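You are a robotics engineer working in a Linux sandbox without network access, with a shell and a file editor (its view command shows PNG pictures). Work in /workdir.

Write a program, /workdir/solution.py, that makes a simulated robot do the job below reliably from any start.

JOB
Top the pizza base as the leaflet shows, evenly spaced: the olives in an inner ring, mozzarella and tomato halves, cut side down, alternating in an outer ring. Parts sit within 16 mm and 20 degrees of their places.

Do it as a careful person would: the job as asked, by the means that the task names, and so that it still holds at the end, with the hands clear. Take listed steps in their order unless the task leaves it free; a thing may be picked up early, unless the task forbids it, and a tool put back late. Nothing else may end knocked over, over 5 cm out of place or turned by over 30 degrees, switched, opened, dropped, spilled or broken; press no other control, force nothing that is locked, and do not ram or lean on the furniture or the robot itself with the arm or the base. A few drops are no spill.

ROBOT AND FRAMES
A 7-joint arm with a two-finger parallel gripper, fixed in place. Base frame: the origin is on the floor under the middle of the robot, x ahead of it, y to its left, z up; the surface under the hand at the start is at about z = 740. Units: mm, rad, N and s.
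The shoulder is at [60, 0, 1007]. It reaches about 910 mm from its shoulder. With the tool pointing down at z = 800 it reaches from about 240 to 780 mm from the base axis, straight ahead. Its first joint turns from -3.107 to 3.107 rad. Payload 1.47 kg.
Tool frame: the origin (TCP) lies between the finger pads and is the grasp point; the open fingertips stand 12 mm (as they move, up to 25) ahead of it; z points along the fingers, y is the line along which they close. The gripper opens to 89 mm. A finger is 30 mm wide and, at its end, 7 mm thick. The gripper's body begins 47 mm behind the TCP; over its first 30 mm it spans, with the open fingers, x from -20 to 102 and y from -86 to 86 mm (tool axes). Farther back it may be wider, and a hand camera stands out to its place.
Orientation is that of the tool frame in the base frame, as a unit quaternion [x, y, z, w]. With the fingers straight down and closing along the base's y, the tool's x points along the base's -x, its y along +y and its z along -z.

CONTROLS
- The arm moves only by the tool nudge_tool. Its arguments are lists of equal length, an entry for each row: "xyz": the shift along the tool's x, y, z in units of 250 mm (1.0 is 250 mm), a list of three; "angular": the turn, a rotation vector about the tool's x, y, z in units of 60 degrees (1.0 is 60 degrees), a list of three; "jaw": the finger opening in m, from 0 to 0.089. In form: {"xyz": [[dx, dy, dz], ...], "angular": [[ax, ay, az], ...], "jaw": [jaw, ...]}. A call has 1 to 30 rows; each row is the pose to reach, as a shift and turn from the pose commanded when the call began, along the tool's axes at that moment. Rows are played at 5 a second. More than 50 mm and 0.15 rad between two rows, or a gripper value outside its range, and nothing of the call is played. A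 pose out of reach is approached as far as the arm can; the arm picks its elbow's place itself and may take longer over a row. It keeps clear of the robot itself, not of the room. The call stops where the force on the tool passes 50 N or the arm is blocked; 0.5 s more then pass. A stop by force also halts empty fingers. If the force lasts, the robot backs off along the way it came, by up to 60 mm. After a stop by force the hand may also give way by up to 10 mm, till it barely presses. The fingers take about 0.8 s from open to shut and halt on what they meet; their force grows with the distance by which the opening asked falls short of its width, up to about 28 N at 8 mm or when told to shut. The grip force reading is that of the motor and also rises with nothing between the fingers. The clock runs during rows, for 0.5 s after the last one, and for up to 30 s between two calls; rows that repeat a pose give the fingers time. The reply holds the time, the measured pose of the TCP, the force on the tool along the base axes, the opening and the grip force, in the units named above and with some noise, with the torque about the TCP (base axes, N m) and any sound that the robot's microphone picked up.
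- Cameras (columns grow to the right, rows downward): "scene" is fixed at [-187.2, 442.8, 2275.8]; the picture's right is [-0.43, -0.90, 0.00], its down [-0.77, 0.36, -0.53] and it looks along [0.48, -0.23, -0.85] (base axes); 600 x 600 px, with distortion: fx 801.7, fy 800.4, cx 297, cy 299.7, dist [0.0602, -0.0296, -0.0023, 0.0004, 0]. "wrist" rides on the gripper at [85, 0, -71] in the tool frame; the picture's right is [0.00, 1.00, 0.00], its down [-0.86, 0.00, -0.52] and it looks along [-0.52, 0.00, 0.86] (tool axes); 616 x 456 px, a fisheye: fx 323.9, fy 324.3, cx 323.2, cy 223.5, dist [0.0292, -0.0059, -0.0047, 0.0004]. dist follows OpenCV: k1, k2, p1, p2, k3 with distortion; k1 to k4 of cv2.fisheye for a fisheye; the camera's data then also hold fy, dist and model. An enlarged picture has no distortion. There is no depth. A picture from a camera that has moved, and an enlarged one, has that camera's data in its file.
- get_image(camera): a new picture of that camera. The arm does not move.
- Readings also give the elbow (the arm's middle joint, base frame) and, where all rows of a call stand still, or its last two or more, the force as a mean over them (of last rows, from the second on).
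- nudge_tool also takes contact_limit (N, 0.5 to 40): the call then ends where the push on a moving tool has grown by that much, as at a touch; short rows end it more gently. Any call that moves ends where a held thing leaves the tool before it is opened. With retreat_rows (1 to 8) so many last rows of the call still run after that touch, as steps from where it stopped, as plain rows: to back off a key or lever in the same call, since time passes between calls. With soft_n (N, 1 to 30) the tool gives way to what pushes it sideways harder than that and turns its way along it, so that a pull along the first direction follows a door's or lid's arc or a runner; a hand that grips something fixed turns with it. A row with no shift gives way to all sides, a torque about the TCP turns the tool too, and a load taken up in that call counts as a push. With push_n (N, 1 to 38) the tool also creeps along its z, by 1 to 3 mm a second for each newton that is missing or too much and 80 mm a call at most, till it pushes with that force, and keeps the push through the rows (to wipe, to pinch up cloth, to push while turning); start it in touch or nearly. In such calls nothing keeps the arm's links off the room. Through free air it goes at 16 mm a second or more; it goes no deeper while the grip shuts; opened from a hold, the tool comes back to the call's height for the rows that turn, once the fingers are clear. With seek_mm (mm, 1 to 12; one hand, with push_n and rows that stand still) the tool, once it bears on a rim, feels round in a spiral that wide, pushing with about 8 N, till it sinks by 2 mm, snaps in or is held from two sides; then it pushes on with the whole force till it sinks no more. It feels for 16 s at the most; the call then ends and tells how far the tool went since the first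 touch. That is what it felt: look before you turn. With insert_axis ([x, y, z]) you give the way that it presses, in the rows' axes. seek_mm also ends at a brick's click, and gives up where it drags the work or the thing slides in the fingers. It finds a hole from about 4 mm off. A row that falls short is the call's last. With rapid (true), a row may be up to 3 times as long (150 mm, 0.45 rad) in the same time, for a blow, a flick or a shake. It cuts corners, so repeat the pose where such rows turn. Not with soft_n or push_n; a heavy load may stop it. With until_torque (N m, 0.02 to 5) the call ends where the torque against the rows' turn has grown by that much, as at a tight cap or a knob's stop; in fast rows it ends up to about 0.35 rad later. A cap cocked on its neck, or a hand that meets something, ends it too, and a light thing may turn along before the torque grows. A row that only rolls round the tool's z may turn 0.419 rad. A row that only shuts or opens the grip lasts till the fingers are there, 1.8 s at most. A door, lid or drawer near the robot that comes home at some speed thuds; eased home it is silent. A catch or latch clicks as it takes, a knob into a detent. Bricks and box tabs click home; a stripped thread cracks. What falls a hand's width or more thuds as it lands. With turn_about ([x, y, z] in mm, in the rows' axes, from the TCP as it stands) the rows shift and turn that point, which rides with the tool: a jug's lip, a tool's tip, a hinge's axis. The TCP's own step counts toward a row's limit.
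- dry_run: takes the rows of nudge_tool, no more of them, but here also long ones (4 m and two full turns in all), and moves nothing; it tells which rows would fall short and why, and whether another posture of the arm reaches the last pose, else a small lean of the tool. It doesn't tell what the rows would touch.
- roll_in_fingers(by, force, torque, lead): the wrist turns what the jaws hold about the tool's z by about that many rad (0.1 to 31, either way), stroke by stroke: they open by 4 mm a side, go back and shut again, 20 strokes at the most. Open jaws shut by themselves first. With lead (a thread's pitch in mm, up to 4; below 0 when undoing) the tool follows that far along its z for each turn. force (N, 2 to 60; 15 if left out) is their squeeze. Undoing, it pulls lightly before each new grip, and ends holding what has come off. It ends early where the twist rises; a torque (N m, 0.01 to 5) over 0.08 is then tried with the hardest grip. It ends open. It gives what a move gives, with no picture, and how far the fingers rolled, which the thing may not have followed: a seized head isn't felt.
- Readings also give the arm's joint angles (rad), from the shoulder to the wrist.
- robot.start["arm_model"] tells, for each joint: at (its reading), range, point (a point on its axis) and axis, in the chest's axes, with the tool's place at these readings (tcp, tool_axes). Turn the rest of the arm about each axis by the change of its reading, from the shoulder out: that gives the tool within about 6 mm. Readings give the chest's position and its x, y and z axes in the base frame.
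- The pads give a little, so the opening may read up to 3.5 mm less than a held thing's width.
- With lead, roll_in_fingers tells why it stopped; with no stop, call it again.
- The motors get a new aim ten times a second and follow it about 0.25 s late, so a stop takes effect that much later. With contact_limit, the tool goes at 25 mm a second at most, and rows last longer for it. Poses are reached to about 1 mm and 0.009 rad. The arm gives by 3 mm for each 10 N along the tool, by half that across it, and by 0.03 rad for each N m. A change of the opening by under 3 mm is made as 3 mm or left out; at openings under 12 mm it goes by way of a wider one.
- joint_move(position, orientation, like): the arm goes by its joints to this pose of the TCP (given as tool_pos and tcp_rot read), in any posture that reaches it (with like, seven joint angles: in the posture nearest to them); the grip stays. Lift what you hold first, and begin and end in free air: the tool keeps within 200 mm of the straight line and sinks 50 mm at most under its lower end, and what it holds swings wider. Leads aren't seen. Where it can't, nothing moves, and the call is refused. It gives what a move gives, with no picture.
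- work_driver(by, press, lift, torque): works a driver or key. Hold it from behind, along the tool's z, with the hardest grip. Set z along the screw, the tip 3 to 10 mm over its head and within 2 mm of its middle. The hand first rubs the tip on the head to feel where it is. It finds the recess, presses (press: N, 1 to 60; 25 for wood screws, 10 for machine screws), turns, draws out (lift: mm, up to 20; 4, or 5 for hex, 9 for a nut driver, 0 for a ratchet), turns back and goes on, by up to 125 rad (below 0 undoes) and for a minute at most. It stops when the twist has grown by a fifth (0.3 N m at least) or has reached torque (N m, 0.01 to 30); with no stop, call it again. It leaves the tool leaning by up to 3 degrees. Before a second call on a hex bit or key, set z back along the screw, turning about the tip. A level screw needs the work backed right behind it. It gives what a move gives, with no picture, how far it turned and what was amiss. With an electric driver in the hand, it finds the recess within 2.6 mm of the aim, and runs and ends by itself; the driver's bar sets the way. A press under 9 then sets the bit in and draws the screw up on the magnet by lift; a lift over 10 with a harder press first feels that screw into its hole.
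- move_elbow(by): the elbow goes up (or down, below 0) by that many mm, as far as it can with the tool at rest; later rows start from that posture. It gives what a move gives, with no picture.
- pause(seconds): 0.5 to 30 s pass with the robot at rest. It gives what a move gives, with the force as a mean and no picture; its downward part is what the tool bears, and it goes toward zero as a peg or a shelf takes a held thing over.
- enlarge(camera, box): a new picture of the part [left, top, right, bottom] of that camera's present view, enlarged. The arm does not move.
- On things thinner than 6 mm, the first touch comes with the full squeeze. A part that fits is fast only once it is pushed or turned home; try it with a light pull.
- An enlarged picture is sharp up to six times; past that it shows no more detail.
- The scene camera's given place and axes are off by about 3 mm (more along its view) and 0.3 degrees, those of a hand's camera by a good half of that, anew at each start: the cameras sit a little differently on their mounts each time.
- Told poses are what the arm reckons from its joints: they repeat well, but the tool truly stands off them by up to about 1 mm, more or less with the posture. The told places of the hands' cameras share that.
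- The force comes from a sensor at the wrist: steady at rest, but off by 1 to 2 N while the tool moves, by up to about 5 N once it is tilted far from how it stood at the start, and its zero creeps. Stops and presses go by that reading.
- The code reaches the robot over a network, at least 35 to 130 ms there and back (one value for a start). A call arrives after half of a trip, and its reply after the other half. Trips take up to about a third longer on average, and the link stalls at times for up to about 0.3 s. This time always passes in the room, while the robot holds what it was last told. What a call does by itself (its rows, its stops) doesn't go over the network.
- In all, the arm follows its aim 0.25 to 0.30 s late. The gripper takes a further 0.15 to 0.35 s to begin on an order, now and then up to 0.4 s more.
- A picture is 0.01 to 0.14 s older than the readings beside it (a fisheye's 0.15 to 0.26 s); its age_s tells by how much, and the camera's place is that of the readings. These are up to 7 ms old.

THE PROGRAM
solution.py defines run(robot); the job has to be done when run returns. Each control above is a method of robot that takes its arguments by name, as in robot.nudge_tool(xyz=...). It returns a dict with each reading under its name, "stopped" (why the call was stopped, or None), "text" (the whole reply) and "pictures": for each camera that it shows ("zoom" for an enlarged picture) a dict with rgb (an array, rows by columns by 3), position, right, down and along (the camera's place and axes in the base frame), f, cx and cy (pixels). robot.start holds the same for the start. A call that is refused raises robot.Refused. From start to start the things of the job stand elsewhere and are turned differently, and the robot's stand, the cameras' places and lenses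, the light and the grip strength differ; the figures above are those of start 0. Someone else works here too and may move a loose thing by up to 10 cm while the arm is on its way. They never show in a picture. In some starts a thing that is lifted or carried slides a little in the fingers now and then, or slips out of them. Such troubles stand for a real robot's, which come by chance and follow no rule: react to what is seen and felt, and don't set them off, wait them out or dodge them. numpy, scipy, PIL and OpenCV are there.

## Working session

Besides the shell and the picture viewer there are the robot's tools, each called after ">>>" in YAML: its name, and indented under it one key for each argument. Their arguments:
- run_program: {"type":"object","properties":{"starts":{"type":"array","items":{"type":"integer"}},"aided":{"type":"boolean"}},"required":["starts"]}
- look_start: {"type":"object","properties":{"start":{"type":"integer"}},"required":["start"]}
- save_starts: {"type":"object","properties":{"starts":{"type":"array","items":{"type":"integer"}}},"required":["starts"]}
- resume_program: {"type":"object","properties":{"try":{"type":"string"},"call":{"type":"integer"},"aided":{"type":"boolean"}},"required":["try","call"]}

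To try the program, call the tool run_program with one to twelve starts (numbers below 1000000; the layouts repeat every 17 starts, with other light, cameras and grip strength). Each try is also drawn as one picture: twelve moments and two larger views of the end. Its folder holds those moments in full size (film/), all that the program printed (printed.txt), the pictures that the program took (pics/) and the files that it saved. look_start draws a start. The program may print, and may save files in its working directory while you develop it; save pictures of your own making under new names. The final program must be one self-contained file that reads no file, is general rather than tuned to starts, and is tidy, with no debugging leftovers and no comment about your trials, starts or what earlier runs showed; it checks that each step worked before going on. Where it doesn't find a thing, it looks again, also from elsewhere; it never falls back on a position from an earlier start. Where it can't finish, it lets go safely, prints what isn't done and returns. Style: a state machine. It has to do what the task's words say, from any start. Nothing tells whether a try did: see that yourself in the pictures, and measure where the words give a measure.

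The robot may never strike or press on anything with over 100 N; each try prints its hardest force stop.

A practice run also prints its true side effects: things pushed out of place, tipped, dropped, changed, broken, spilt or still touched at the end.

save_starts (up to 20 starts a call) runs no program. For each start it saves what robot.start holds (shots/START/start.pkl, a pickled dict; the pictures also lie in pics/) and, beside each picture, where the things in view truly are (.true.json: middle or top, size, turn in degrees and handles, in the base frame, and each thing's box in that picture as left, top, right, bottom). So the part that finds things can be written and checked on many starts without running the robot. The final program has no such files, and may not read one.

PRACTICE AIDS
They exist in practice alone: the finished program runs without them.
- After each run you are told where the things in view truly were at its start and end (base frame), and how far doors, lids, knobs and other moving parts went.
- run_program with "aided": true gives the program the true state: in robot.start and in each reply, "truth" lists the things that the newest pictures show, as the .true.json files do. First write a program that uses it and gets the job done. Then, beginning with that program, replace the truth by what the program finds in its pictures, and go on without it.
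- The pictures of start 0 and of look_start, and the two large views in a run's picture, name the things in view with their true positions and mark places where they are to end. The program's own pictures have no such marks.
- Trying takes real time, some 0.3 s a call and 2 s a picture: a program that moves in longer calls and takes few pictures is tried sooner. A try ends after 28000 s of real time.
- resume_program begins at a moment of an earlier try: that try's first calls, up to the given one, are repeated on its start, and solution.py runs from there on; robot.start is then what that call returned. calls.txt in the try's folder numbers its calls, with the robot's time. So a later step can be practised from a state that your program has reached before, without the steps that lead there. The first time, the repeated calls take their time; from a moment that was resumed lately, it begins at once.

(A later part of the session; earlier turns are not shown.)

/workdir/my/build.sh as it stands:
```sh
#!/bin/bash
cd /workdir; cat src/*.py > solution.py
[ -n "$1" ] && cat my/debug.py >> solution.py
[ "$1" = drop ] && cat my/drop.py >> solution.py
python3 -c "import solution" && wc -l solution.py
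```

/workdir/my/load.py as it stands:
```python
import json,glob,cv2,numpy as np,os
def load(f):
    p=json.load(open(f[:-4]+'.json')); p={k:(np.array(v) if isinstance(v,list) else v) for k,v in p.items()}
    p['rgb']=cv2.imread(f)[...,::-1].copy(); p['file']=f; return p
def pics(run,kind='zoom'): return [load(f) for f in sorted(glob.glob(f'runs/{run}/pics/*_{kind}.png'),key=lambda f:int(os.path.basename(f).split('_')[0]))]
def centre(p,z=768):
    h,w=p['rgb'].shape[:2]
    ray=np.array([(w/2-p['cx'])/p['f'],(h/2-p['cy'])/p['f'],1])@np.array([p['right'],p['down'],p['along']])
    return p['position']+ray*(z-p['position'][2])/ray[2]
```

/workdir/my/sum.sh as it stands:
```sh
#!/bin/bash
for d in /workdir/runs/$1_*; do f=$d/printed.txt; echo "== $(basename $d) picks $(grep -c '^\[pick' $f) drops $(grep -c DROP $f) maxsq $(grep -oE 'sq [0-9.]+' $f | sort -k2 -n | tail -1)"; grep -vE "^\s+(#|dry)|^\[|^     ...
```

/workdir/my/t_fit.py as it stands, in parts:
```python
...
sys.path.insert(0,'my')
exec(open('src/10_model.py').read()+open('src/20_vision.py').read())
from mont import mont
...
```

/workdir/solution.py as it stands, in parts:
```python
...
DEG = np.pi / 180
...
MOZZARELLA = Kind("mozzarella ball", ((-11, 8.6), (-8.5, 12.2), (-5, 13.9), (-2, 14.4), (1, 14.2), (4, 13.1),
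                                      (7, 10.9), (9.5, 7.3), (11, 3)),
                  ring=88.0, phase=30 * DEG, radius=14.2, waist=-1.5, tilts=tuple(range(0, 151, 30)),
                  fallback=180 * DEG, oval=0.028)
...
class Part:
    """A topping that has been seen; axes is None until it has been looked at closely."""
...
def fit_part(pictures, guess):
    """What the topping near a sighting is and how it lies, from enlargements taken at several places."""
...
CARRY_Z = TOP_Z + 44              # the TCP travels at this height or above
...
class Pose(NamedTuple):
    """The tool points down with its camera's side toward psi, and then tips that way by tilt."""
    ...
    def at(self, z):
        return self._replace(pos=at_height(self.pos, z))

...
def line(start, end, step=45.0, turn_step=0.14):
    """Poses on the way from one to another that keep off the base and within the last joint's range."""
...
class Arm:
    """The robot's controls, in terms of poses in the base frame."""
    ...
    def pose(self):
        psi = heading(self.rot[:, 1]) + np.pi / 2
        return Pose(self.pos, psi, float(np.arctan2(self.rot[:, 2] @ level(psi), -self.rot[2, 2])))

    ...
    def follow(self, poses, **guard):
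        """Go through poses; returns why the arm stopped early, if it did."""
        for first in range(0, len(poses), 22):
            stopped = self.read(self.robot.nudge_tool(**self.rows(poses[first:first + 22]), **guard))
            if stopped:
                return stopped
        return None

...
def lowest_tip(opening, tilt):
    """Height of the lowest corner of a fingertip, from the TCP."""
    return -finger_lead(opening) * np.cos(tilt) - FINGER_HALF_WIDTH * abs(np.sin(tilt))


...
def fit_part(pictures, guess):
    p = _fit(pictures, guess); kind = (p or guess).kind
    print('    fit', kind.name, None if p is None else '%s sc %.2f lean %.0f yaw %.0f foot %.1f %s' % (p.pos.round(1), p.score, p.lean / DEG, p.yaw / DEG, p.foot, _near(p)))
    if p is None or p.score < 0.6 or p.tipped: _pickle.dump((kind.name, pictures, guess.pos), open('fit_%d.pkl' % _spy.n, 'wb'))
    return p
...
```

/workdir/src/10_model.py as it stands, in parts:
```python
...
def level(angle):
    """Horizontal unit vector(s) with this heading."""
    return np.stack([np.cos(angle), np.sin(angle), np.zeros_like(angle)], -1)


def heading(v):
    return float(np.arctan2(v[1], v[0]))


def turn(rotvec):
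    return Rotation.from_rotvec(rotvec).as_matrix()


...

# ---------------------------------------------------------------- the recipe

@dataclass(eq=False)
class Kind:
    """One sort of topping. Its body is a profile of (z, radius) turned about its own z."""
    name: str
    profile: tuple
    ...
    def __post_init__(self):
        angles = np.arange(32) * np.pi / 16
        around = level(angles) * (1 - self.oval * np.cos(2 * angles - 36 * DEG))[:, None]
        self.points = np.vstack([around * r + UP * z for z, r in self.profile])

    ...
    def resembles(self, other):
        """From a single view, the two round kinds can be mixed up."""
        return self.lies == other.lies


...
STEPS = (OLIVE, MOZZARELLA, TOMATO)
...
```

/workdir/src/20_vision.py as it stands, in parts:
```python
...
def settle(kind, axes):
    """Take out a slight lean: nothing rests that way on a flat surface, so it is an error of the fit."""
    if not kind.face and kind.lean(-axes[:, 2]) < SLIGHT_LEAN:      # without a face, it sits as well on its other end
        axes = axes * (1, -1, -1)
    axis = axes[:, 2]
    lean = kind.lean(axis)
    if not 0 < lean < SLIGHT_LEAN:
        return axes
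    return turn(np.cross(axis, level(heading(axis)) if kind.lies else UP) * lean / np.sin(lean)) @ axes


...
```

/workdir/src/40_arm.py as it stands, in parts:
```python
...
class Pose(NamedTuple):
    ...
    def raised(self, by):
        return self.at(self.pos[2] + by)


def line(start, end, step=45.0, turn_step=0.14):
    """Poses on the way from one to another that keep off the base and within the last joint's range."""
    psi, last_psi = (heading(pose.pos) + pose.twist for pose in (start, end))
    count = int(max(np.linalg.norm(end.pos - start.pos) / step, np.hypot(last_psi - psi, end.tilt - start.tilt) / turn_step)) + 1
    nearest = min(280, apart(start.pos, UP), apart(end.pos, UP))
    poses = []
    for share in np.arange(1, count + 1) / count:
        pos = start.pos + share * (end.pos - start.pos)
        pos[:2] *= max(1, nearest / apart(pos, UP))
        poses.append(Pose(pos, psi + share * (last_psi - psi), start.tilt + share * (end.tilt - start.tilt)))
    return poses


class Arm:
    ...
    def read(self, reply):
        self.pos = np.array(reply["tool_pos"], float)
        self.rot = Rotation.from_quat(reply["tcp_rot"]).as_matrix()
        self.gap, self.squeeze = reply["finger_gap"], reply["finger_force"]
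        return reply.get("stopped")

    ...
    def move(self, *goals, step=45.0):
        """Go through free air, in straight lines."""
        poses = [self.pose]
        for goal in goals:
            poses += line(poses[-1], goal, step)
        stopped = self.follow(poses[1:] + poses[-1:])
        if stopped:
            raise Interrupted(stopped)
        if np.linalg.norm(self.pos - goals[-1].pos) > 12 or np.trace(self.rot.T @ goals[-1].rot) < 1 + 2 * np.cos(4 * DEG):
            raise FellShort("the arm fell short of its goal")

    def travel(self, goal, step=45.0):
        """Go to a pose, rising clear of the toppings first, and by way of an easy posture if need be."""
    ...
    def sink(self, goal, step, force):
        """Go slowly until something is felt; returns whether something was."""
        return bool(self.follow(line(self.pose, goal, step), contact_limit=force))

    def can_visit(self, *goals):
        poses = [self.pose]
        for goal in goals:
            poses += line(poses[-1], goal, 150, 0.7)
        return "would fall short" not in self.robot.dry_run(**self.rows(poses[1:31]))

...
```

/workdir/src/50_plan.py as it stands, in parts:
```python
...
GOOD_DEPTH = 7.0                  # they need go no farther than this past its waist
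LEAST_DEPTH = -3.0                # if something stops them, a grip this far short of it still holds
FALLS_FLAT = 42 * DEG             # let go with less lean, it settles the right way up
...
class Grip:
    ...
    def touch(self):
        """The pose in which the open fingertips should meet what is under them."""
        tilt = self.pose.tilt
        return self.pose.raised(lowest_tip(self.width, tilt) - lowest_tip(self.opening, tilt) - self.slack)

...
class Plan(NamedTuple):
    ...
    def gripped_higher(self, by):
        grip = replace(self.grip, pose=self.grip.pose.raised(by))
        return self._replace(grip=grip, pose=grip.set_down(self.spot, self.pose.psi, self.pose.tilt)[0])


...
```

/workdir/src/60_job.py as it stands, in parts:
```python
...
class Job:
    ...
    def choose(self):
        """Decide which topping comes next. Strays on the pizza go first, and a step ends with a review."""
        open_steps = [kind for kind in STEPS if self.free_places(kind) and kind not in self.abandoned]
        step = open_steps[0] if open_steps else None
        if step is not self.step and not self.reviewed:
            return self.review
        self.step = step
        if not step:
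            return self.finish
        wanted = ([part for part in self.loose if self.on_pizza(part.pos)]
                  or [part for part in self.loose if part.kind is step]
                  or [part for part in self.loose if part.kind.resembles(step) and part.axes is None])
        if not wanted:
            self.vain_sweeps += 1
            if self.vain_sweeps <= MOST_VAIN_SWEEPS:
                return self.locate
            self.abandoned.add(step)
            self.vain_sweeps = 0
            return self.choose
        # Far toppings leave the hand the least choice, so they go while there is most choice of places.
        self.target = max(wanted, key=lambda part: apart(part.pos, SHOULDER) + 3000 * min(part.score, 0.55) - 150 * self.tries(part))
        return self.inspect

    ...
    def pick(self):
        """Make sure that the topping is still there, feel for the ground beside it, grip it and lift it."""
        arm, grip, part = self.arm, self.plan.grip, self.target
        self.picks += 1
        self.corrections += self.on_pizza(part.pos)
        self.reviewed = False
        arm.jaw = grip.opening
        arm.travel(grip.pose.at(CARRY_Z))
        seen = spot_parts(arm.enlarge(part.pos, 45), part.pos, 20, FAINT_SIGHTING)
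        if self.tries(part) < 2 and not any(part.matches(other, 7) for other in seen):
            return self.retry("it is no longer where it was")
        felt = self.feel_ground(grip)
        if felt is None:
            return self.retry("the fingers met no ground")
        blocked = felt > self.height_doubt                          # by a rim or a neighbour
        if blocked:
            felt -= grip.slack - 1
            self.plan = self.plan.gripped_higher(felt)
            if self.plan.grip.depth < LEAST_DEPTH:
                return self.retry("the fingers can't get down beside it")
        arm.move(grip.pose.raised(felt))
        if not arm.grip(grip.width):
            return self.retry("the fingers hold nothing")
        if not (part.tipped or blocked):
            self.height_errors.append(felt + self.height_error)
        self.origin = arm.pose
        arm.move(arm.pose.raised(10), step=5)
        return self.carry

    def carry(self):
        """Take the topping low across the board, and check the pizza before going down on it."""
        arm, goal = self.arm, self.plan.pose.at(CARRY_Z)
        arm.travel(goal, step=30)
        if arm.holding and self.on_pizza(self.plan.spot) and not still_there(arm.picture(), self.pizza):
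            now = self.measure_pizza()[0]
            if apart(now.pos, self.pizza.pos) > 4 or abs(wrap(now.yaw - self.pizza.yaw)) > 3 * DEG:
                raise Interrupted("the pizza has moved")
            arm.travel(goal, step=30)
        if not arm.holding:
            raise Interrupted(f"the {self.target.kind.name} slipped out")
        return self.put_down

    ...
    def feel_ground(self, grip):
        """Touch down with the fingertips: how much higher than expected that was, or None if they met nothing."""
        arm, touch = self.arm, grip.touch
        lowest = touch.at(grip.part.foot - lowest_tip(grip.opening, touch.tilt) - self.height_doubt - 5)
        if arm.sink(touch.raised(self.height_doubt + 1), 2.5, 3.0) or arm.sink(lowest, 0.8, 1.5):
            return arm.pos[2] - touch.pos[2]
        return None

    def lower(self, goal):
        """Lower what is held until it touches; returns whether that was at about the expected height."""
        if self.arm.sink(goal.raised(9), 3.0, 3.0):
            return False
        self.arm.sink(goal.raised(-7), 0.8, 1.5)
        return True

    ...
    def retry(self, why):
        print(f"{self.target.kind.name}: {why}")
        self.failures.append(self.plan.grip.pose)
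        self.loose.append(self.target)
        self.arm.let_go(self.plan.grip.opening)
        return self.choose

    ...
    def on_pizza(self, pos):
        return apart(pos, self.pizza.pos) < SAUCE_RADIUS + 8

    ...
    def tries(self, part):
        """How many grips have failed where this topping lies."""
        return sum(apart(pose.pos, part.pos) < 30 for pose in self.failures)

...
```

>>> run_program:
  starts: [117,116,113,118,105,107]
  aided: true

```text
start 117: the program ran to its end; ended at 2160 s after 1424 calls; force stops 0; side effects: none; picture: runs/025_start117/film.png
truly, at the start (base frame, mm): pizza base middle [605.0, -70.0, 764.0], turned -90.0 degrees; black olive middle [577.0, -289.0, 767.0], turned -90.0 degrees; black olive middle [573.0, -348.0, 767.0], turned -23.0 degrees; black olive middle [577.0, -409.0, 767.0], turned 44.0 degrees; black olive middle [633.0, -291.0, 767.0], turned 111.0 degrees; black olive middle [637.0, -352.0, 767.0], turned 178.0 degrees; black olive middle [634.0, -409.0, 767.0], turned -115.0 degrees; mozzarella ball middle [655.0, 270.0, 769.0], turned -90.0 degrees; mozzarella ball middle [651.0, 212.0, 769.0], turned -23.0 degrees; mozzarella ball middle [655.0, 151.0, 769.0], turned 44.0 degrees; mozzarella ball middle [711.0, 269.0, 769.0], turned 111.0 degrees; mozzarella ball middle [715.0, 208.0, 769.0], turned 178.0 degrees; mozzarella ball middle [711.0, 151.0, 769.0], turned -115.0 degrees; cherry tomato half middle [414.0, 233.0, 750.0], turned -147.0 degrees; cherry tomato half middle [495.0, 212.0, 768.0], turned -23.0 degrees; cherry tomato half middle [403.0, 110.0, 750.0], turned 140.0 degrees
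truly, at the end (base frame, mm): pizza base middle [605.0, -70.0, 764.0], turned -90.0 degrees; black olive middle [605.0, -33.0, 774.0], turned 90.0 degrees; black olive middle [605.0, -116.0, 774.0], turned -90.0 degrees; black olive middle [643.0, -50.0, 774.0], turned 31.0 degrees; black olive middle [568.0, -51.0, 774.0], turned 146.0 degrees; black olive middle [570.0, -93.0, 774.0], turned -150.0 degrees; black olive middle [639.0, -93.0, 774.0], turned -30.0 degrees; mozzarella ball middle [691.0, -72.0, 776.0], turned 173.0 degrees; mozzarella ball middle [516.0, -74.0, 776.0], turned -37.0 degrees; mozzarella ball middle [640.0, 94.0, 765.0], turned 48.0 degrees; mozzarella ball middle [560.0, 4.0, 776.0], turned 77.0 degrees; mozzarella ball middle [649.0, 3.0, 776.0], turned 58.0 degrees; mozzarella ball middle [647.0, -148.0, 776.0], turned -98.0 degrees; cherry tomato half middle [527.0, -30.0, 775.0], turned -111.0 degrees; cherry tomato half middle [679.0, -27.0, 775.0], turned -56.0 degrees; cherry tomato half middle [681.0, -116.0, 775.0], turned 139.0 degrees

start 116: the program ran to its end; ended at 2050 s after 1313 calls; force stops 0; side effects: none; picture: runs/025_start116/film.png
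truly, at the start (base frame, mm): pizza base middle [655.0, -70.0, 764.0], turned -90.0 degrees; black olive middle [627.0, -290.0, 767.0], turned -90.0 degrees; black olive middle [623.0, -348.0, 767.0], turned -23.0 degrees; black olive middle [627.0, -409.0, 767.0], turned 44.0 degrees; black olive middle [683.0, -292.0, 767.0], turned 111.0 degrees; black olive middle [687.0, -352.0, 767.0], turned 178.0 degrees; black olive middle [684.0, -409.0, 767.0], turned -115.0 degrees; mozzarella ball middle [705.0, 270.0, 769.0], turned -90.0 degrees; mozzarella ball middle [701.0, 212.0, 769.0], turned -23.0 degrees; mozzarella ball middle [705.0, 151.0, 769.0], turned 44.0 degrees; mozzarella ball middle [761.0, 269.0, 769.0], turned 111.0 degrees; mozzarella ball middle [765.0, 208.0, 769.0], turned 178.0 degrees; mozzarella ball middle [761.0, 150.0, 769.0], turned -115.0 degrees; cherry tomato half middle [552.0, 253.0, 768.0], turned 93.0 degrees; cherry tomato half middle [445.0, 256.0, 750.0], turned 126.0 degrees; cherry tomato half middle [451.0, 111.0, 750.0], turned 176.0 degrees
truly, at the end (base frame, mm): pizza base middle [655.0, -70.0, 764.0], turned -90.0 degrees; black olive middle [659.0, -112.0, 774.0], turned -90.0 degrees; black olive middle [694.0, -90.0, 774.0], turned -30.0 degrees; black olive middle [695.0, -49.0, 774.0], turned 30.0 degrees; black olive middle [659.0, -27.0, 774.0], turned 90.0 degrees; black olive middle [621.0, -93.0, 774.0], turned -149.0 degrees; black olive middle [624.0, -49.0, 774.0], turned 150.0 degrees; mozzarella ball middle [703.0, 6.0, 776.0], turned -124.0 degrees; mozzarella ball middle [744.0, -70.0, 776.0], turned -2.0 degrees; mozzarella ball middle [568.0, -70.0, 776.0], turned 9.0 degrees; mozzarella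 ball middle [612.0, 8.0, 776.0], turned 109.0 degrees; mozzarella ball middle [703.0, -148.0, 776.0], turned 158.0 degrees; mozzarella ball middle [613.0, -144.0, 776.0], turned -144.0 degrees; cherry tomato half middle [580.0, -25.0, 775.0], turned 63.0 degrees; cherry tomato half middle [735.0, -27.0, 775.0], turned -101.0 degrees; cherry tomato half middle [581.0, -113.0, 775.0], turned 155.0 degrees

start 113: the program ran to its end; ended at 1455 s after 943 calls; force stops 0; side effects: none; picture: runs/025_start113/film.png
truly, at the start (base frame, mm): pizza base middle [655.0, -20.0, 764.0], turned -90.0 degrees; black olive middle [627.0, -239.0, 767.0], turned -90.0 degrees; black olive middle [623.0, -298.0, 767.0], turned -23.0 degrees; black olive middle [627.0, -359.0, 767.0], turned 44.0 degrees; black olive middle [683.0, -241.0, 767.0], turned 111.0 degrees; black olive middle [687.0, -302.0, 767.0], turned 178.0 degrees; black olive middle [684.0, -359.0, 767.0], turned -115.0 degrees; mozzarella ball middle [705.0, 320.0, 769.0], turned -90.0 degrees; mozzarella ball middle [701.0, 262.0, 769.0], turned -23.0 degrees; mozzarella ball middle [705.0, 201.0, 769.0], turned 44.0 degrees; mozzarella ball middle [761.0, 319.0, 769.0], turned 111.0 degrees; mozzarella ball middle [765.0, 258.0, 769.0], turned 178.0 degrees; mozzarella ball middle [761.0, 201.0, 769.0], turned -115.0 degrees; cherry tomato half middle [473.0, 263.0, 750.0], turned -14.0 degrees; cherry tomato half middle [458.0, 316.0, 750.0], turned -155.0 degrees; cherry tomato half middle [451.0, 186.0, 750.0], turned 112.0 degrees
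truly, at the end (base frame, mm): pizza base middle [655.0, -20.0, 764.0], turned -90.0 degrees; black olive middle [621.0, -42.0, 774.0], turned -149.0 degrees; black olive middle [691.0, -42.0, 774.0], turned -30.0 degrees; black olive middle [694.0, 0.0, 774.0], turned 30.0 degrees; black olive middle [618.0, 0.0, 774.0], turned 151.0 degrees; black olive middle [656.0, 20.0, 774.0], turned 92.0 degrees; black olive middle [656.0, -64.0, 774.0], turned -89.0 degrees; mozzarella ball middle [701.0, 57.0, 776.0], turned -126.0 degrees; mozzarella ball middle [611.0, 56.0, 776.0], turned -63.0 degrees; mozzarella ball middle [567.0, -21.0, 776.0], turned 4.0 degrees; mozzarella ball middle [612.0, -97.0, 776.0], turned 50.0 degrees; mozzarella ball middle [745.0, -21.0, 776.0], turned -141.0 degrees; mozzarella ball middle [699.0, -99.0, 776.0], turned -90.0 degrees; cherry tomato half middle [731.0, -66.0, 775.0], turned -44.0 degrees; cherry tomato half middle [655.0, -110.0, 775.0], turned -171.0 degrees; cherry tomato half middle [578.0, -64.0, 775.0], turned 67.0 degrees

start 118: the program ran to its end; ended at 991 s after 648 calls; force stops 0; side effects: none; picture: runs/025_start118/film.png
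truly, at the start (base frame, mm): pizza base middle [655.0, -120.0, 764.0], turned -90.0 degrees; black olive middle [627.0, -340.0, 767.0], turned -90.0 degrees; black olive middle [623.0, -398.0, 767.0], turned -23.0 degrees; black olive middle [627.0, -459.0, 767.0], turned 44.0 degrees; black olive middle [683.0, -342.0, 767.0], turned 111.0 degrees; black olive middle [687.0, -402.0, 767.0], turned 178.0 degrees; black olive middle [684.0, -459.0, 767.0], turned -115.0 degrees; mozzarella ball middle [705.0, 220.0, 769.0], turned -90.0 degrees; mozzarella ball middle [701.0, 162.0, 769.0], turned -23.0 degrees; mozzarella ball middle [705.0, 101.0, 769.0], turned 44.0 degrees; mozzarella ball middle [761.0, 219.0, 769.0], turned 111.0 degrees; mozzarella ball middle [765.0, 158.0, 769.0], turned 178.0 degrees; mozzarella ball middle [761.0, 100.0, 769.0], turned -115.0 degrees; cherry tomato half middle [474.0, 202.0, 750.0], turned -1.0 degrees; cherry tomato half middle [555.0, 197.0, 768.0], turned -158.0 degrees; cherry tomato half middle [549.0, 101.0, 768.0], turned 44.0 degrees
truly, at the end (base frame, mm): pizza base middle [655.0, -120.0, 764.0], turned -90.0 degrees; black olive middle [693.0, -99.0, 774.0], turned 30.0 degrees; black olive middle [691.0, -140.0, 774.0], turned -30.0 degrees; black olive middle [655.0, -77.0, 774.0], turned 90.0 degrees; black olive middle [619.0, -141.0, 774.0], turned -151.0 degrees; black olive middle [619.0, -98.0, 774.0], turned 151.0 degrees; black olive middle [655.0, -162.0, 774.0], turned -90.0 degrees; mozzarella ball middle [699.0, -43.0, 776.0], turned -116.0 degrees; mozzarella ball middle [699.0, -197.0, 776.0], turned -57.0 degrees; mozzarella ball middle [743.0, -121.0, 776.0], turned -31.0 degrees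; mozzarella ball middle [612.0, -44.0, 776.0], turned 114.0 degrees; mozzarella ball middle [567.0, -120.0, 776.0], turned 142.0 degrees; mozzarella ball middle [610.0, -198.0, 776.0], turned -152.0 degrees; cherry tomato half middle [730.0, -76.0, 775.0], turned 30.0 degrees; cherry tomato half middle [655.0, -208.0, 775.0], turned 172.0 degrees; cherry tomato half middle [731.0, -163.0, 775.0], turned 14.0 degrees

start 105: the program ran to its end; ended at 1235 s after 803 calls; force stops 0; side effects: none; picture: runs/025_start105/film.png
truly, at the start (base frame, mm): pizza base middle [655.0, -120.0, 764.0], turned -90.0 degrees; black olive middle [627.0, -340.0, 767.0], turned -90.0 degrees; black olive middle [623.0, -398.0, 767.0], turned -23.0 degrees; black olive middle [627.0, -459.0, 767.0], turned 44.0 degrees; black olive middle [683.0, -342.0, 767.0], turned 111.0 degrees; black olive middle [687.0, -402.0, 767.0], turned 178.0 degrees; black olive middle [684.0, -459.0, 767.0], turned -115.0 degrees; mozzarella ball middle [705.0, 220.0, 769.0], turned -90.0 degrees; mozzarella ball middle [701.0, 162.0, 769.0], turned -23.0 degrees; mozzarella ball middle [705.0, 101.0, 769.0], turned 44.0 degrees; mozzarella ball middle [761.0, 219.0, 769.0], turned 111.0 degrees; mozzarella ball middle [765.0, 158.0, 769.0], turned 178.0 degrees; mozzarella ball middle [761.0, 100.0, 769.0], turned -115.0 degrees; cherry tomato half middle [549.0, 220.0, 768.0], turned -90.0 degrees; cherry tomato half middle [473.0, 166.0, 750.0], turned 122.0 degrees; cherry tomato half middle [478.0, 114.0, 750.0], turned 64.0 degrees
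truly, at the end (base frame, mm): pizza base middle [655.0, -120.0, 764.0], turned -90.0 degrees; black olive middle [692.0, -140.0, 774.0], turned -30.0 degrees; black olive middle [692.0, -98.0, 774.0], turned 30.0 degrees; black olive middle [655.0, -76.0, 774.0], turned 90.0 degrees; black olive middle [621.0, -139.0, 774.0], turned -150.0 degrees; black olive middle [618.0, -97.0, 774.0], turned 151.0 degrees; black olive middle [656.0, -161.0, 774.0], turned -90.0 degrees; mozzarella ball middle [566.0, -119.0, 776.0], turned -179.0 degrees; mozzarella ball middle [700.0, -195.0, 776.0], turned -59.0 degrees; mozzarella ball middle [743.0, -118.0, 776.0], turned -28.0 degrees; mozzarella ball middle [700.0, -43.0, 776.0], turned 59.0 degrees; mozzarella ball middle [612.0, -41.0, 776.0], turned -53.0 degrees; mozzarella ball middle [610.0, -196.0, 776.0], turned -153.0 degrees; cherry tomato half middle [731.0, -165.0, 775.0], turned 90.0 degrees; cherry tomato half middle [580.0, -74.0, 775.0], turned 95.0 degrees; cherry tomato half middle [732.0, -75.0, 775.0], turned 12.0 degrees

start 107: the program ran to its end; ended at 1726 s after 1090 calls; force stops 0; side effects: none; picture: runs/025_start107/film.png
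truly, at the start (base frame, mm): pizza base middle [605.0, -70.0, 764.0], turned -90.0 degrees; black olive middle [577.0, -289.0, 767.0], turned -90.0 degrees; black olive middle [573.0, -348.0, 767.0], turned -23.0 degrees; black olive middle [577.0, -409.0, 767.0], turned 44.0 degrees; black olive middle [633.0, -291.0, 767.0], turned 111.0 degrees; black olive middle [637.0, -352.0, 767.0], turned 178.0 degrees; black olive middle [634.0, -409.0, 767.0], turned -115.0 degrees; mozzarella ball middle [655.0, 270.0, 769.0], turned -90.0 degrees; mozzarella ball middle [651.0, 212.0, 769.0], turned -23.0 degrees; mozzarella ball middle [655.0, 151.0, 769.0], turned 44.0 degrees; mozzarella ball middle [711.0, 269.0, 769.0], turned 111.0 degrees; mozzarella ball middle [715.0, 208.0, 769.0], turned 178.0 degrees; mozzarella ball middle [711.0, 151.0, 769.0], turned -115.0 degrees; cherry tomato half middle [410.0, 267.0, 751.0], turned 67.0 degrees; cherry tomato half middle [483.0, 205.0, 768.0], turned -118.0 degrees; cherry tomato half middle [499.0, 151.0, 768.0], turned 44.0 degrees
truly, at the end (base frame, mm): pizza base middle [605.0, -70.0, 764.0], turned -90.0 degrees; black olive middle [606.0, -29.0, 774.0], turned 87.0 degrees; black olive middle [608.0, -112.0, 774.0], turned -98.0 degrees; black olive middle [641.0, -49.0, 774.0], turned 30.0 degrees; black olive middle [569.0, -51.0, 774.0], turned 150.0 degrees; black olive middle [565.0, -86.0, 774.0], turned -148.0 degrees; black olive middle [641.0, -92.0, 774.0], turned -30.0 degrees; mozzarella ball middle [516.0, -70.0, 776.0], turned 180.0 degrees; mozzarella ball middle [693.0, -70.0, 776.0], turned -34.0 degrees; mozzarella ball middle [561.0, -146.0, 776.0], turned 30.0 degrees; mozzarella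 ball middle [648.0, 6.0, 776.0], turned 54.0 degrees; mozzarella ball middle [560.0, 6.0, 776.0], turned 117.0 degrees; mozzarella ball middle [648.0, -147.0, 776.0], turned -97.0 degrees; cherry tomato half middle [604.0, -159.0, 775.0], turned 36.0 degrees; cherry tomato half middle [528.0, -115.0, 775.0], turned -89.0 degrees; cherry tomato half middle [681.0, -26.0, 775.0], turned -125.0 degrees
```

```bash
cd /workdir; my/sum.sh 025
```

```text
== 025_start105 picks 25 drops 6 maxsq sq 10.2
      1 The pizza is topped.
== 025_start107 picks 39 drops 9 maxsq sq 7.7
      1 The pizza is topped.
      1 mozzarella ball: it is no longer where it was
      7 olive: the fingers can't get down beside it
      1 tomato half: it is no longer where it was
== 025_start113 picks 29 drops 7 maxsq sq 13.5
      1 The pizza is topped.
      1 carry: stopped in : the held thing left the tool; the commanded pose is now the measu
      1 mozzarella ball: it is no longer where it was
      1 put_down: something is in the way
== 025_start116 picks 47 drops 6 maxsq sq 7.7
      1 Not done: 1 x mozzarella ball not in place.
      3 no way to take the tomato half
      1 put_down: something is in the way
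     20 tomato half: the fingers met no ground
== 025_start117 picks 48 drops 7 maxsq sq 10.1
      1 Not done: 1 x mozzarella ball not in place.
      1 mozzarella ball: it is no longer where it was
     20 mozzarella ball: the fingers can't get down beside it
      3 no way to take the mozzarella ball
== 025_start118 picks 21 drops 3 maxsq sq 6.7
      1 The pizza is topped.
```

```bash
cd /workdir; grep -B8 -m1 "met no ground" runs/025_start116/printed.txt | cut -c1-150; grep -E "fit " runs/025_start116/printed.txt | tail -32 | cut -c1-120 | awk 'NR%4==1'; grep -B5 "in the way" runs/025_start116/printed.txt runs/025_start113/printed.txt -h | cut -c1-150; echo; grep -B4 "can't get down" runs/025_start117/printed.txt | grep -E "fit|plan|stopped" | cut -c1-100 | sed -E 's/ F=.*//; s/ held.*//; s/ +#[0-9]+ t=[0-9.]+ rows [0-9]+//' | paste -s -d' ' | sed 's/    plan/\nplan/g' | cut -c1-200; grep -B9 -A3 "left the tool" runs/025_start113/printed.txt | grep -E "fit|plan|left" | cut -c1-150
```

```text
[review] #675 t=1047 real=1464 
    pizza (array([658.5, -69.3, 765. ]), -90) placed 15 loose [('t', 453, 106, 87), ('t', 564, -68, 73)]
[inspect] #677 t=1051 real=1470 tomato half [564. -69. 775.]
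    fit tomato half [568.2 -69.2 797.7] sc 0.80 lean 0 yaw 1 foot 787.7 err [2.2 0.8 0.7] tilt 0 yaw 78.0
[pick] #685 t=1058 real=1482 
    plan 6.9 grip 6.2 psi -6 tilt 0 w 26.2 m 5 slack 1.8 held [-4.  -0.  17.6] stretch 444 -> [ 419. -110.  740.] psi 90 tilt 2 z 768.3
      #688 t=1063.2 rows 7 lim 3.0 z=817.0 F=[-0.1, -1.0, 0.5] jaw 36.2 gap 36.5 sq 0.1 
      #689 t=1068.0 rows 21 lim 1.5 z=800.1 F=[-0.1, -0.8, 0.9] jaw 36.2 gap 36.5 sq 0.2 
tomato half: the fingers met no ground
    fit tomato half [568.  -69.  799.2] sc 0.77 lean 0 yaw -3 foot 789.2 err [2.  1.  2.2] tilt 0 yaw 78.0
    fit tomato half [568.2 -69.3 799. ] sc 0.78 lean 0 yaw 0 foot 789.0 err [2.2 0.7 2. ] tilt 0 yaw 78.0
    fit tomato half [568.1 -69.2 798.7] sc 0.77 lean 0 yaw 0 foot 788.7 err [2.1 0.8 1.7] tilt 0 yaw 78.0
    fit tomato half [568.2 -69.3 798.9] sc 0.78 lean 0 yaw 2 foot 788.9 err [2.2 0.7 1.9] tilt 0 yaw 78.0
    fit tomato half [451.  114.  750.6] sc 0.84 lean 0 yaw 0 foot 740.6 err [-0.   3.   0.6] tilt 0 yaw 176.0
    fit tomato half [451.9 113.1 751. ] sc 0.84 lean 0 yaw 2 foot 741.0 err [0.9 2.1 1. ] tilt 0 yaw 176.0
    fit tomato half [451.8 113.2 750.7] sc 0.87 lean 0 yaw -2 foot 740.7 err [0.8 2.2 0.7] tilt 0 yaw 176.0
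    fit tomato half [ 583.2 -113.   775.9] sc 0.72 lean 0 yaw 0 foot 765.9 err [ 2.2 -0.   0.9] tilt 0 yaw 155.0
    errs [-0.8] sq 6.2 q [-1.424, -1.639, 1.503, 2.347, 1.571, 1.667, -0.061]
[carry] #1131 t=1729 real=2374 
    errs [-0.8] sq 5.0 q [-2.279, -1.506, 1.435, 1.838, 1.471, 1.689, 0.061]
[put_down] #1133 t=1732 real=2380 
      #1134 t=1734.2 rows 11 lim 3.0 z=815.6 F=[-0.2, -1.2, 0.6] jaw 23.0 gap 25.1 sq 4.9 stopped in row 8: the force on the tool changed by as much a
put_down: something is in the way
--
    errs [6.9] sq 13.2 q [-0.248, 0.728, -0.08, 1.501, 0.068, 0.916, -0.031]
[carry] #234 t=356 real=495 
    errs [6.9] sq 13.5 q [-0.164, 0.475, 0.11, 1.808, -0.066, 0.857, -0.546]
[put_down] #236 t=359 real=504 
      #237 t=360.6 rows 11 lim 3.0 z=822.1 F=[0.3, -0.5, 0.5] jaw 15.7 gap 20.9 sq 13.0 stopped in row 7: the force on the tool changed by as much as 
put_down: something is in the way

    fit mozzarella ball [639.1  93.4 762.2] sc 0.74 lean 0 yaw 83 foot 751.2 err [-0.9 -1.6 -2.8] ti 
plan 8.4 grip 4.9 psi 75 tilt 0 w 28.4 m 5 slack 2.5  lim 3.0 z=789.9     fit mozzarella ball [639.3  93.1 763.1] sc 0.74 lean 0 yaw -98 foot 752.1 err [-0.7 -1.9 -1.9] t 
plan 11.5 grip 7.7 psi 96 tilt 0 w 28.4 m 5 slack 2.5  lim 3.0 z=790.0     fit mozzarella ball [639.1  93.2 763. ] sc 0.74 lean 0 yaw -95 foot 752.0 err [-0.9 -1.8 -2. ] t 
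plan 12.5 grip 9.2 psi 54 tilt 0 w 28.4 m 5 slack 2.5  lim 3.0 z=790.3     fit mozzarella ball [639.3  93.1 763.5] sc 0.74 lean 0 yaw 80 foot 752.5 err [-0.7 -1.9 -1.5] ti 
plan 18.0 grip 14.6 psi -54 tilt 0 w 28.4 m 5 slack 2.5  lim 3.0 z=790.1     fit mozzarella ball [639.1  93.2 763.1] sc 0.75 lean 0 yaw 86 foot 752.1 err [-0.9 -1.8 -1.9] ti 
plan 17.9 grip 13.9 psi 27 tilt 0 w 28.4 m 5 slack 2.5  lim 3.0 z=790.1     fit mozzarella ball [639.3  93.3 763. ] sc 0.74 lean 0 yaw -95 foot 752.0 err [-0.7 -1.7 -2. ] t 
plan 21.1 grip 16.6 psi -32 tilt 0 w 28.4 m 5 slack 2.5  lim 3.0 z=790.1     fit mozzarella ball [639.2  93.  763.1] sc 0.75 lean 0 yaw -99 foot 752.1 err [-0.8 -2.  -1.9] t 
plan 20.7 grip 16.3 psi 5 tilt 0 w 28.4 m 5 slack 2.5  lim 3.0 z=789.2     fit mozzarella ball [639.3  93.1 762.8] sc 0.73 lean 0 yaw -98 foot 751.8 err [-0.7 -1.9 -2.2] t 
plan 23.7 grip 18.0 psi 48 tilt 9 w 28.4 m 5 slack 1.8  lim 3.0 z=790.5     fit mozzarella ball [639.   92.6 762.8] sc 0.74 lean 0 yaw -98 foot 751.8 err [-1.  -2.4 -2.2] t 
plan 19.5 grip 15.1 psi 76 tilt 9 w 28.4 m 5 slack 1.8  lim 3.0 z=788.2     fit mozzarella ball [638.9  92.7 762.8] sc 0.73 lean 0 yaw 80 foot 751.8 err [-1.1 -2.3 -2.2] ti 
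plan 26.4 grip 21.7 psi -60 tilt -11 w 28.4 m 5 slack 1.8  lim 3.0 z=790.1     fit mozzarella ball [639.1  93.  762.6] sc 0.74 lean 0 yaw 80 foot 751.6 err [-0.9 -2.  -2.4] ti 
plan 30.7 grip 24.9 psi 4 tilt 9 w 28.4 m 5 slack 1.8  lim 3.0 z=790.9     fit mozzarella ball [639.4  92.  762.2] sc 0.74 lean 0 yaw 84 foot 751.2 err [-0.6 -2.  -2.8] ti 
plan 24.0 grip 18.5 psi 98 tilt 9 w 28.4 m 5 slack 1.8  lim 3.0 z=789.4     fit mozzarella ball [639.   92.  762.5] sc 0.74 lean 0 yaw -98 foot 751.5 err [-1.  -2.  -2.5] t 
plan 32.1 grip 27.8 psi 54 tilt -11 w 28.4 m 5 slack 1.8  lim 3.0 z=791.0     fit mozzarella ball [639.2  92.  763.2] sc 0.74 lean 0 yaw -98 foot 752.2 err [-0.8 -2.  -1.8] t 
plan 33.1 grip 27.0 psi -20 tilt -11 w 28.4 m 5 slack 1.8  lim 3.0 z=792.6     fit mozzarella ball [639.   92.1 766.2] sc 0.74 lean 0 yaw 46 foot 755.2 err [-1.  -1.9  1.2] ti 
plan 26.4 grip 21.8 psi 25 tilt 9 w 28.4 m 5 slack 1.8  lim 3.0 z=792.2     fit mozzarella ball [639.2  91.7 763.3] sc 0.74 lean 0 yaw 84 foot 752.3 err [-0.8 -2.3 -1.7] ti 
plan 35.7 grip 29.0 psi -58 tilt 9 w 28.4 m 5 slack 1.8  lim 3.0 z=791.9     fit mozzarella ball [638.8  92.2 762.8] sc 0.73 lean 0 yaw 83 foot 751.8 err [-1.2 -1.8 -2.2] ti 
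plan 33.3 grip 28.1 psi -105 tilt 9 w 28.4 m 5 slack 1.8  lim 3.0 z=791.7     fit mozzarella ball [639.2  92.1 763.1] sc 0.74 lean 0 yaw -98 foot 752.1 err [-0.8 -1.9 -1.9] t 
plan 40.1 grip 34.4 psi -28 tilt 9 w 28.4 m 5 slack 1.8  lim 3.0 z=789.0     fit mozzarella ball [639.1  92.1 762.5] sc 0.73 lean 0 yaw 84 foot 751.5 err [-0.9 -1.9 -2.5] ti 
plan 39.7 grip 32.7 psi 3 tilt 18 w 28.4 m 5 slack 1.8  lim 3.0 z=791.0     fit mozzarella ball [639.1  91.7 763. ] sc 0.74 lean 0 yaw 82 foot 752.0 err [-0.9 -2.3 -2. ] ti 
plan 39.8 grip 35.0 psi -84 tilt 9 w 28.4 m 5 slack 1.8  lim 3.0 z=792.1
    fit tomato half [630.4 193.6 770.5] sc 0.71 lean 38 yaw 6 foot 754.3 
    plan 43.3 grip 41.3 psi -37 tilt -13 w 26.2 m 5 slack 2.3 held [-6.5 -0.  20.6] stretch 568 -> [415. -20. 740.] psi 90 tilt 23 z 772.0
      #776 t=1191.4 rows 19 lim None z=831.9 F=[-0.2, 0.0, 0.0] jaw 23.0 gap 22.3 sq 0.0 stopped in row 7: the held thing left the tool; the commanded
carry: stopped in row 7: the held thing left the tool; the commanded pose is now the measured one
```

```bash
cd /workdir; cat src/*.py > solution.py; cat >> solution.py <<'E'

def run(robot):
    arm = Arm(robot); arm.jaw = 23.0
    goal = Pose(np.array([367., 26., CARRY_Z]), 90 * DEG, -33 * DEG)
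    poses = line(arm.pose, arm.pose.at(CARRY_Z), 30); poses += line(poses[-1], goal, 30, 0.07)
    for p in poses:
        st = arm.follow([p])
        r = robot.get_image(camera='wrist')
        T = [t for t in r['truth'] if 'tomato' in t['name']]
        t = min(T, key=lambda t: np.linalg.norm(np.array(t['centre']) - arm.pos))
        print(arm.pos.round(), round(arm.pose.tilt / DEG), arm.gap, arm.squeeze, ((np.array(t['centre']) - arm.pos) @ arm.rot).round(), t['tilt'])
        if not arm.holding: break
E
```

```text
(no output)
```

>>> resume_program:
  try: "021_start121"
  call: 579
  aided: true

```text
start 121: the program ran to its end; ended at 936 s after 44 calls; force stops 0; side effects: topping tomato2 is still touched; picture: runs/026_start121/film.png
truly, at the start (base frame, mm): pizza base middle [605.0, -70.0, 764.0], turned -90.0 degrees; black olive middle [577.0, -289.0, 767.0], turned -90.0 degrees; black olive middle [573.0, -348.0, 767.0], turned -23.0 degrees; black olive middle [577.0, -409.0, 767.0], turned 44.0 degrees; black olive middle [633.0, -291.0, 767.0], turned 111.0 degrees; black olive middle [637.0, -352.0, 767.0], turned 178.0 degrees; black olive middle [634.0, -409.0, 767.0], turned -115.0 degrees; mozzarella ball middle [655.0, 270.0, 769.0], turned -90.0 degrees; mozzarella ball middle [651.0, 212.0, 769.0], turned -23.0 degrees; mozzarella ball middle [655.0, 151.0, 769.0], turned 44.0 degrees; mozzarella ball middle [711.0, 269.0, 769.0], turned 111.0 degrees; mozzarella ball middle [715.0, 208.0, 769.0], turned 178.0 degrees; mozzarella ball middle [711.0, 151.0, 769.0], turned -115.0 degrees; cherry tomato half middle [504.0, 209.0, 768.0], turned 101.0 degrees; cherry tomato half middle [431.0, 229.0,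 756.0], turned 24.0 degrees; cherry tomato half middle [411.0, 145.0, 750.0], turned -132.0 degrees
truly, at the end (base frame, mm): pizza base middle [605.0, -70.0, 764.0], turned -90.0 degrees; black olive middle [607.0, -28.0, 774.0], turned 90.0 degrees; black olive middle [607.0, -111.0, 774.0], turned -90.0 degrees; black olive middle [641.0, -50.0, 774.0], turned 30.0 degrees; black olive middle [571.0, -49.0, 774.0], turned 150.0 degrees; black olive middle [570.0, -91.0, 774.0], turned -149.0 degrees; black olive middle [643.0, -91.0, 774.0], turned -30.0 degrees; mozzarella ball middle [519.0, -70.0, 776.0], turned -177.0 degrees; mozzarella ball middle [650.0, -145.0, 776.0], turned -59.0 degrees; mozzarella ball middle [694.0, -69.0, 776.0], turned 9.0 degrees; mozzarella ball middle [561.0, -146.0, 776.0], turned 60.0 degrees; mozzarella ball middle [562.0, 8.0, 776.0], turned 122.0 degrees; mozzarella ball middle [650.0, 5.0, 776.0], turned -117.0 degrees; cherry tomato half middle [606.0, -157.0, 775.0], turned 71.0 degrees; cherry tomato half middle [530.0, -113.0, 775.0], turned 76.0 degrees; cherry tomato half middle [367.0, 16.0, 813.0], turned -66.0 degrees
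[403. 141. 806.] 13 26.0 5.4 [ 3. -0. 22.] 179
[404. 142. 833.] 13 26.0 5.5 [ 2. -0. 22.] 179
[402. 137. 831.] 11 26.0 5.2 [ 3.  0. 21.] 177
[400. 130. 832.] 8 26.0 5.2 [ 3.  0. 22.] 175
[398. 124. 832.] 6 26.0 4.8 [ 2. -1. 21.] 172
[396. 118. 833.] 3 26.0 5.3 [ 2. -0. 22.] 170
[394. 112. 831.] 1 26.0 5.3 [ 2.  1. 22.] 167
[393. 105. 833.] -2 26.0 5.4 [ 2.  1. 22.] 165
[390. 100. 831.] -4 26.0 5.5 [ 2.  0. 21.] 163
[388.  93. 833.] -7 26.0 4.8 [ 2. -0. 22.] 160
[387.  87. 832.] -9 26.0 5.1 [ 2. -0. 22.] 157
[384.  81. 831.] -11 26.0 5.1 [ 2. -0. 21.] 155
[383.  76. 832.] -13 26.0 5.0 [ 2.  0. 21.] 153
[381.  68. 832.] -16 26.0 5.6 [ 3.  0. 21.] 150
[379.  63. 832.] -18 26.0 5.6 [ 2. -0. 21.] 148
[377.  56. 832.] -21 26.0 5.1 [ 2. -0. 21.] 146
[375.  51. 833.] -23 26.0 4.8 [ 2.  0. 21.] 143
[373.  44. 832.] -26 26.0 5.2 [ 3.  0. 22.] 141
[370.  38. 831.] -28 26.0 5.5 [ 2.  0. 22.] 138
[369.  32. 832.] -31 26.0 6.2 [ 2.  1. 21.] 136
[367.  27. 832.] -33 26.0 5.7 [ 1.  1. 22.] 134
```

```bash
cd /workdir; python3 - <<'E'
def sub(f,a,b):
    s=open(f).read(); assert a in s,(f,a); open(f,'w').write(s.replace(a,b))
M,V,A,P,J='src/10_model.py','src/20_vision.py','src/40_arm.py','src/50_plan.py','src/60_job.py'
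sub(M,"np.cos(2 * angles - 36 * DEG))","np.cos(2 * (angles - OVAL_AXIS)))")
sub(M,'''# ---------------------------------------------------------------- the recipe

''','''# ---------------------------------------------------------------- the recipe

OVAL_AXIS = 18 * DEG              # from the outward side of an oval topping to its shorter axis


''')
sub(V,"        axes = axes * (1, -1, -1)\n","        axes = axes @ turn(np.pi * level(OVAL_AXIS))\n")
sub(A,'''def line(start, end, step=45.0, turn_step=0.14):
    """Poses on the way from one to another that keep off the base and within the last joint's range."""
    psi, last_psi = (heading(pose.pos) + pose.twist for pose in (start, end))
    count = int(max(np.linalg.norm(end.pos - start.pos) / step, np.hypot(last_psi - psi, end.tilt - start.tilt) / turn_step)) + 1
''','''def line(start, end, step=45.0, lever=320.0):
    """Poses from one to another that keep off the base and within the last joint's range; a rad counts as lever mm."""
    psi, last_psi = (heading(pose.pos) + pose.twist for pose in (start, end))
    count = int(max(np.linalg.norm(end.pos - start.pos), lever * np.hypot(last_psi - psi, end.tilt - start.tilt)) / step) + 1
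''')
sub(A,"line(poses[-1], goal, 150, 0.7)","line(poses[-1], goal, 150, 210)")
sub(A,"poses = [self.pose]\n        for goal in goals:\n            poses += line(poses[-1], goal, step)","poses = [self.pose]\n        for goal in goals:\n            poses += line(poses[-1], goal, step)")
sub(P,"LEAST_DEPTH = -3.0 ","LEAST_DEPTH = -6.0 ")
sub(P,"a grip this far short of it still holds","a grip this far short of it may still hold")
sub(P,'''        grip = replace(self.grip, pose=self.grip.pose.raised(by))
''','''        """The plan that is left when the fingers can't go as deep as was meant."""
        grip = replace(self.grip, pose=self.grip.pose.raised(by))
        grip.width *= np.cos(np.arcsin(np.clip(grip.depth / grip.part.kind.radius, -0.7, 0)))
''')
sub(J,'''        felt = self.feel_ground(grip)
        if felt is None:
            return self.retry("the fingers met no ground")
        blocked = felt > self.height_doubt                          # by a rim or a neighbour
        if blocked:
            felt -= grip.slack - 1
            self.plan = self.plan.gripped_higher(felt)
            if self.plan.grip.depth < LEAST_DEPTH:
                return self.retry("the fingers can't get down beside it")
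        arm.move(grip.pose.raised(felt))
        if not arm.grip(grip.width):
            return self.retry("the fingers hold nothing")
        if not (part.tipped or blocked):
            self.height_errors.append(felt + self.height_error)
''','''        felt = self.feel_ground(grip)
        grounded = abs(felt) < self.height_doubt
        if felt >= self.height_doubt:                               # a rim or a neighbour stopped the fingers
            self.plan = self.plan.gripped_higher(felt + 1 - grip.slack)
            if self.plan.grip.depth < max(LEAST_DEPTH, -2 - self.tries(part)):
                return self.retry("the fingers can't get down beside it")
        arm.move(self.plan.grip.pose.raised(felt if grounded else 0))
        if not arm.grip(self.plan.grip.width):
            return self.retry("the fingers hold nothing")
        if grounded and not part.tipped:
            self.height_errors.append(felt + self.height_error)
''')
sub(J,'''        """Touch down with the fingertips: how much higher than expected that was, or None if they met nothing."""''',
'''        """Go down until the fingertips touch something; returns how much higher than expected they got."""''')
sub(J,'''        if arm.sink(touch.raised(self.height_doubt + 1), 2.5, 3.0) or arm.sink(lowest, 0.8, 1.5):
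            return arm.pos[2] - touch.pos[2]
        return None
''','''        if not arm.sink(touch.raised(self.height_doubt + 1), 2.5, 3.0):
            arm.sink(lowest, 0.8, 1.5)
        return arm.pos[2] - touch.pos[2]
''')
sub(J,'''        arm.travel(goal, step=30)
        if arm.holding and self.on_pizza''','''        arm.travel(goal, step=15 if self.target.tipped else 30)
        if arm.holding and self.on_pizza''')
sub(J,'''        step = open_steps[0] if open_steps else None
        if step is not self.step and not self.reviewed:
            return self.review
        self.step = step
        if not step:
            return self.finish
        wanted = ([part for part in self.loose if self.on_pizza(part.pos)]
                  or [part for part in self.loose if part.kind is step]
                  or [part for part in self.loose if part.kind.resembles(step) and part.axes is None])
''','''        step = open_steps[0] if open_steps else STEPS[-1]
        if (step is not self.step or not open_steps) and not self.reviewed:
            return self.review
        self.step = step
        strays = [part for part in self.loose if self.on_pizza(part.pos)]
        if not (open_steps or strays):
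            return self.finish
        wanted = (strays or [part for part in self.loose if part.kind is step]
                  or [part for part in self.loose if part.kind.resembles(step) and part.axes is None])
''')
E
grep -n "doubt" src/60_job.py; grep -n "OVAL_AXIS" src/*.py; python3 - <<'E'
import numpy as np
a=np.radians([18,108]); print(1-0.028*np.cos(2*a-np.radians(36)))
E
```

```text
160:        grounded = abs(felt) < self.height_doubt
161:        if felt >= self.height_doubt:                               # a rim or a neighbour stopped the fingers
226:        lowest = touch.at(grip.part.foot - lowest_tip(grip.opening, touch.tilt) - self.height_doubt - 5)
227:        if not arm.sink(touch.raised(self.height_doubt + 1), 2.5, 3.0):
279:    def height_doubt(self):
src/10_model.py:56:OVAL_AXIS = 18 * DEG              # from the outward side of an oval topping to its shorter axis
src/10_model.py:77:        around = level(angles) * (1 - self.oval * np.cos(2 * (angles - OVAL_AXIS)))[:, None]
src/20_vision.py:246:        axes = axes @ turn(np.pi * level(OVAL_AXIS))
[0.972 1.028]
```

```bash
cd /workdir; python3 - <<'E'
import re
J='src/60_job.py'; s=open(J).read()
a=s.index("        felt = self.feel_ground(grip)\n"); b=s.index("        self.origin = arm.pose\n")
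s=s[:a]+'''        felt = self.feel_ground(grip)
        if felt is None:                                            # it lies on top of something
            arm.move(grip.pose)
        elif felt < self.height_doubt:
            arm.move(grip.pose.raised(felt))
        else:                                                       # a rim or a neighbour stopped the fingers
            self.plan = self.plan.gripped_higher(felt + 1 - grip.slack)
            if self.plan.grip.depth < max(LEAST_DEPTH, -2 - self.tries(part)):
                return self.retry("the fingers can't get down beside it")
            arm.move(self.plan.grip.pose)
        if not arm.grip(self.plan.grip.width):
            return self.retry("the fingers hold nothing")
        if felt is not None and abs(felt) < self.height_doubt and not part.tipped:
            self.height_errors.append(felt + self.height_error)
'''+s[b:]
a=s.index('        """Go down until the fingertips touch'); b=s.index("    def lower(self")
s=s[:a]+'''        """Touch down with the fingertips: how much higher than expected that was, or None if they met nothing."""
        arm, touch = self.arm, grip.touch
        lowest = touch.at(grip.part.foot - lowest_tip(grip.opening, touch.tilt) - self.height_doubt - 5)
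        if arm.sink(touch.raised(self.height_doubt + 1), 2.5, 3.0) or arm.sink(lowest, 0.8, 1.5):
            return arm.pos[2] - touch.pos[2]
        return None

'''+s[b:]
open(J,'w').write(s)
E
my/build.sh drop; python3 -m pyflakes solution.py 2>/dev/null | head; cat > my/t_yaw.py <<'E'
import sys,pickle; sys.path[:0]=['.','my']
exec(open('solution.py').read().split('# ==== development')[0])
from load import *
from multiprocessing import Pool
D=[o for o in pickle.load(open('my/fits.pkl','rb')) if o['kind']=='mozzarella' and o['tilt']==0][::2]
def one(o):
    p=fit_part([dict(p,rgb=p['rgb']*o['g']) for p in map(load,o['files'])],Part(MOZZARELLA,o['pos']))
    return p.lean/DEG,(p.yaw/DEG-o['yaw']+90)%180-90,*(p.pos-o['pos'])
if __name__=='__main__':
    R=np.array(Pool(2).map(one,D)); print(np.percentile(R,[0,5,25,50,75,95,100],axis=0).round(1))
E
python3 my/t_yaw.py
```

```text
1363 solution.py
[[ 0.  -7.7 -0.2 -0.2 -3.2]
 [ 0.  -6.  -0.1 -0.1 -3.1]
 [ 0.  -3.1 -0.  -0.  -3. ]
 [ 0.   1.   0.  -0.  -0.2]
 [ 0.   3.6  0.1  0.  -0. ]
 [ 0.   6.1  0.1  0.1  0.1]
 [ 0.   9.   0.2  0.1  0.2]]
```

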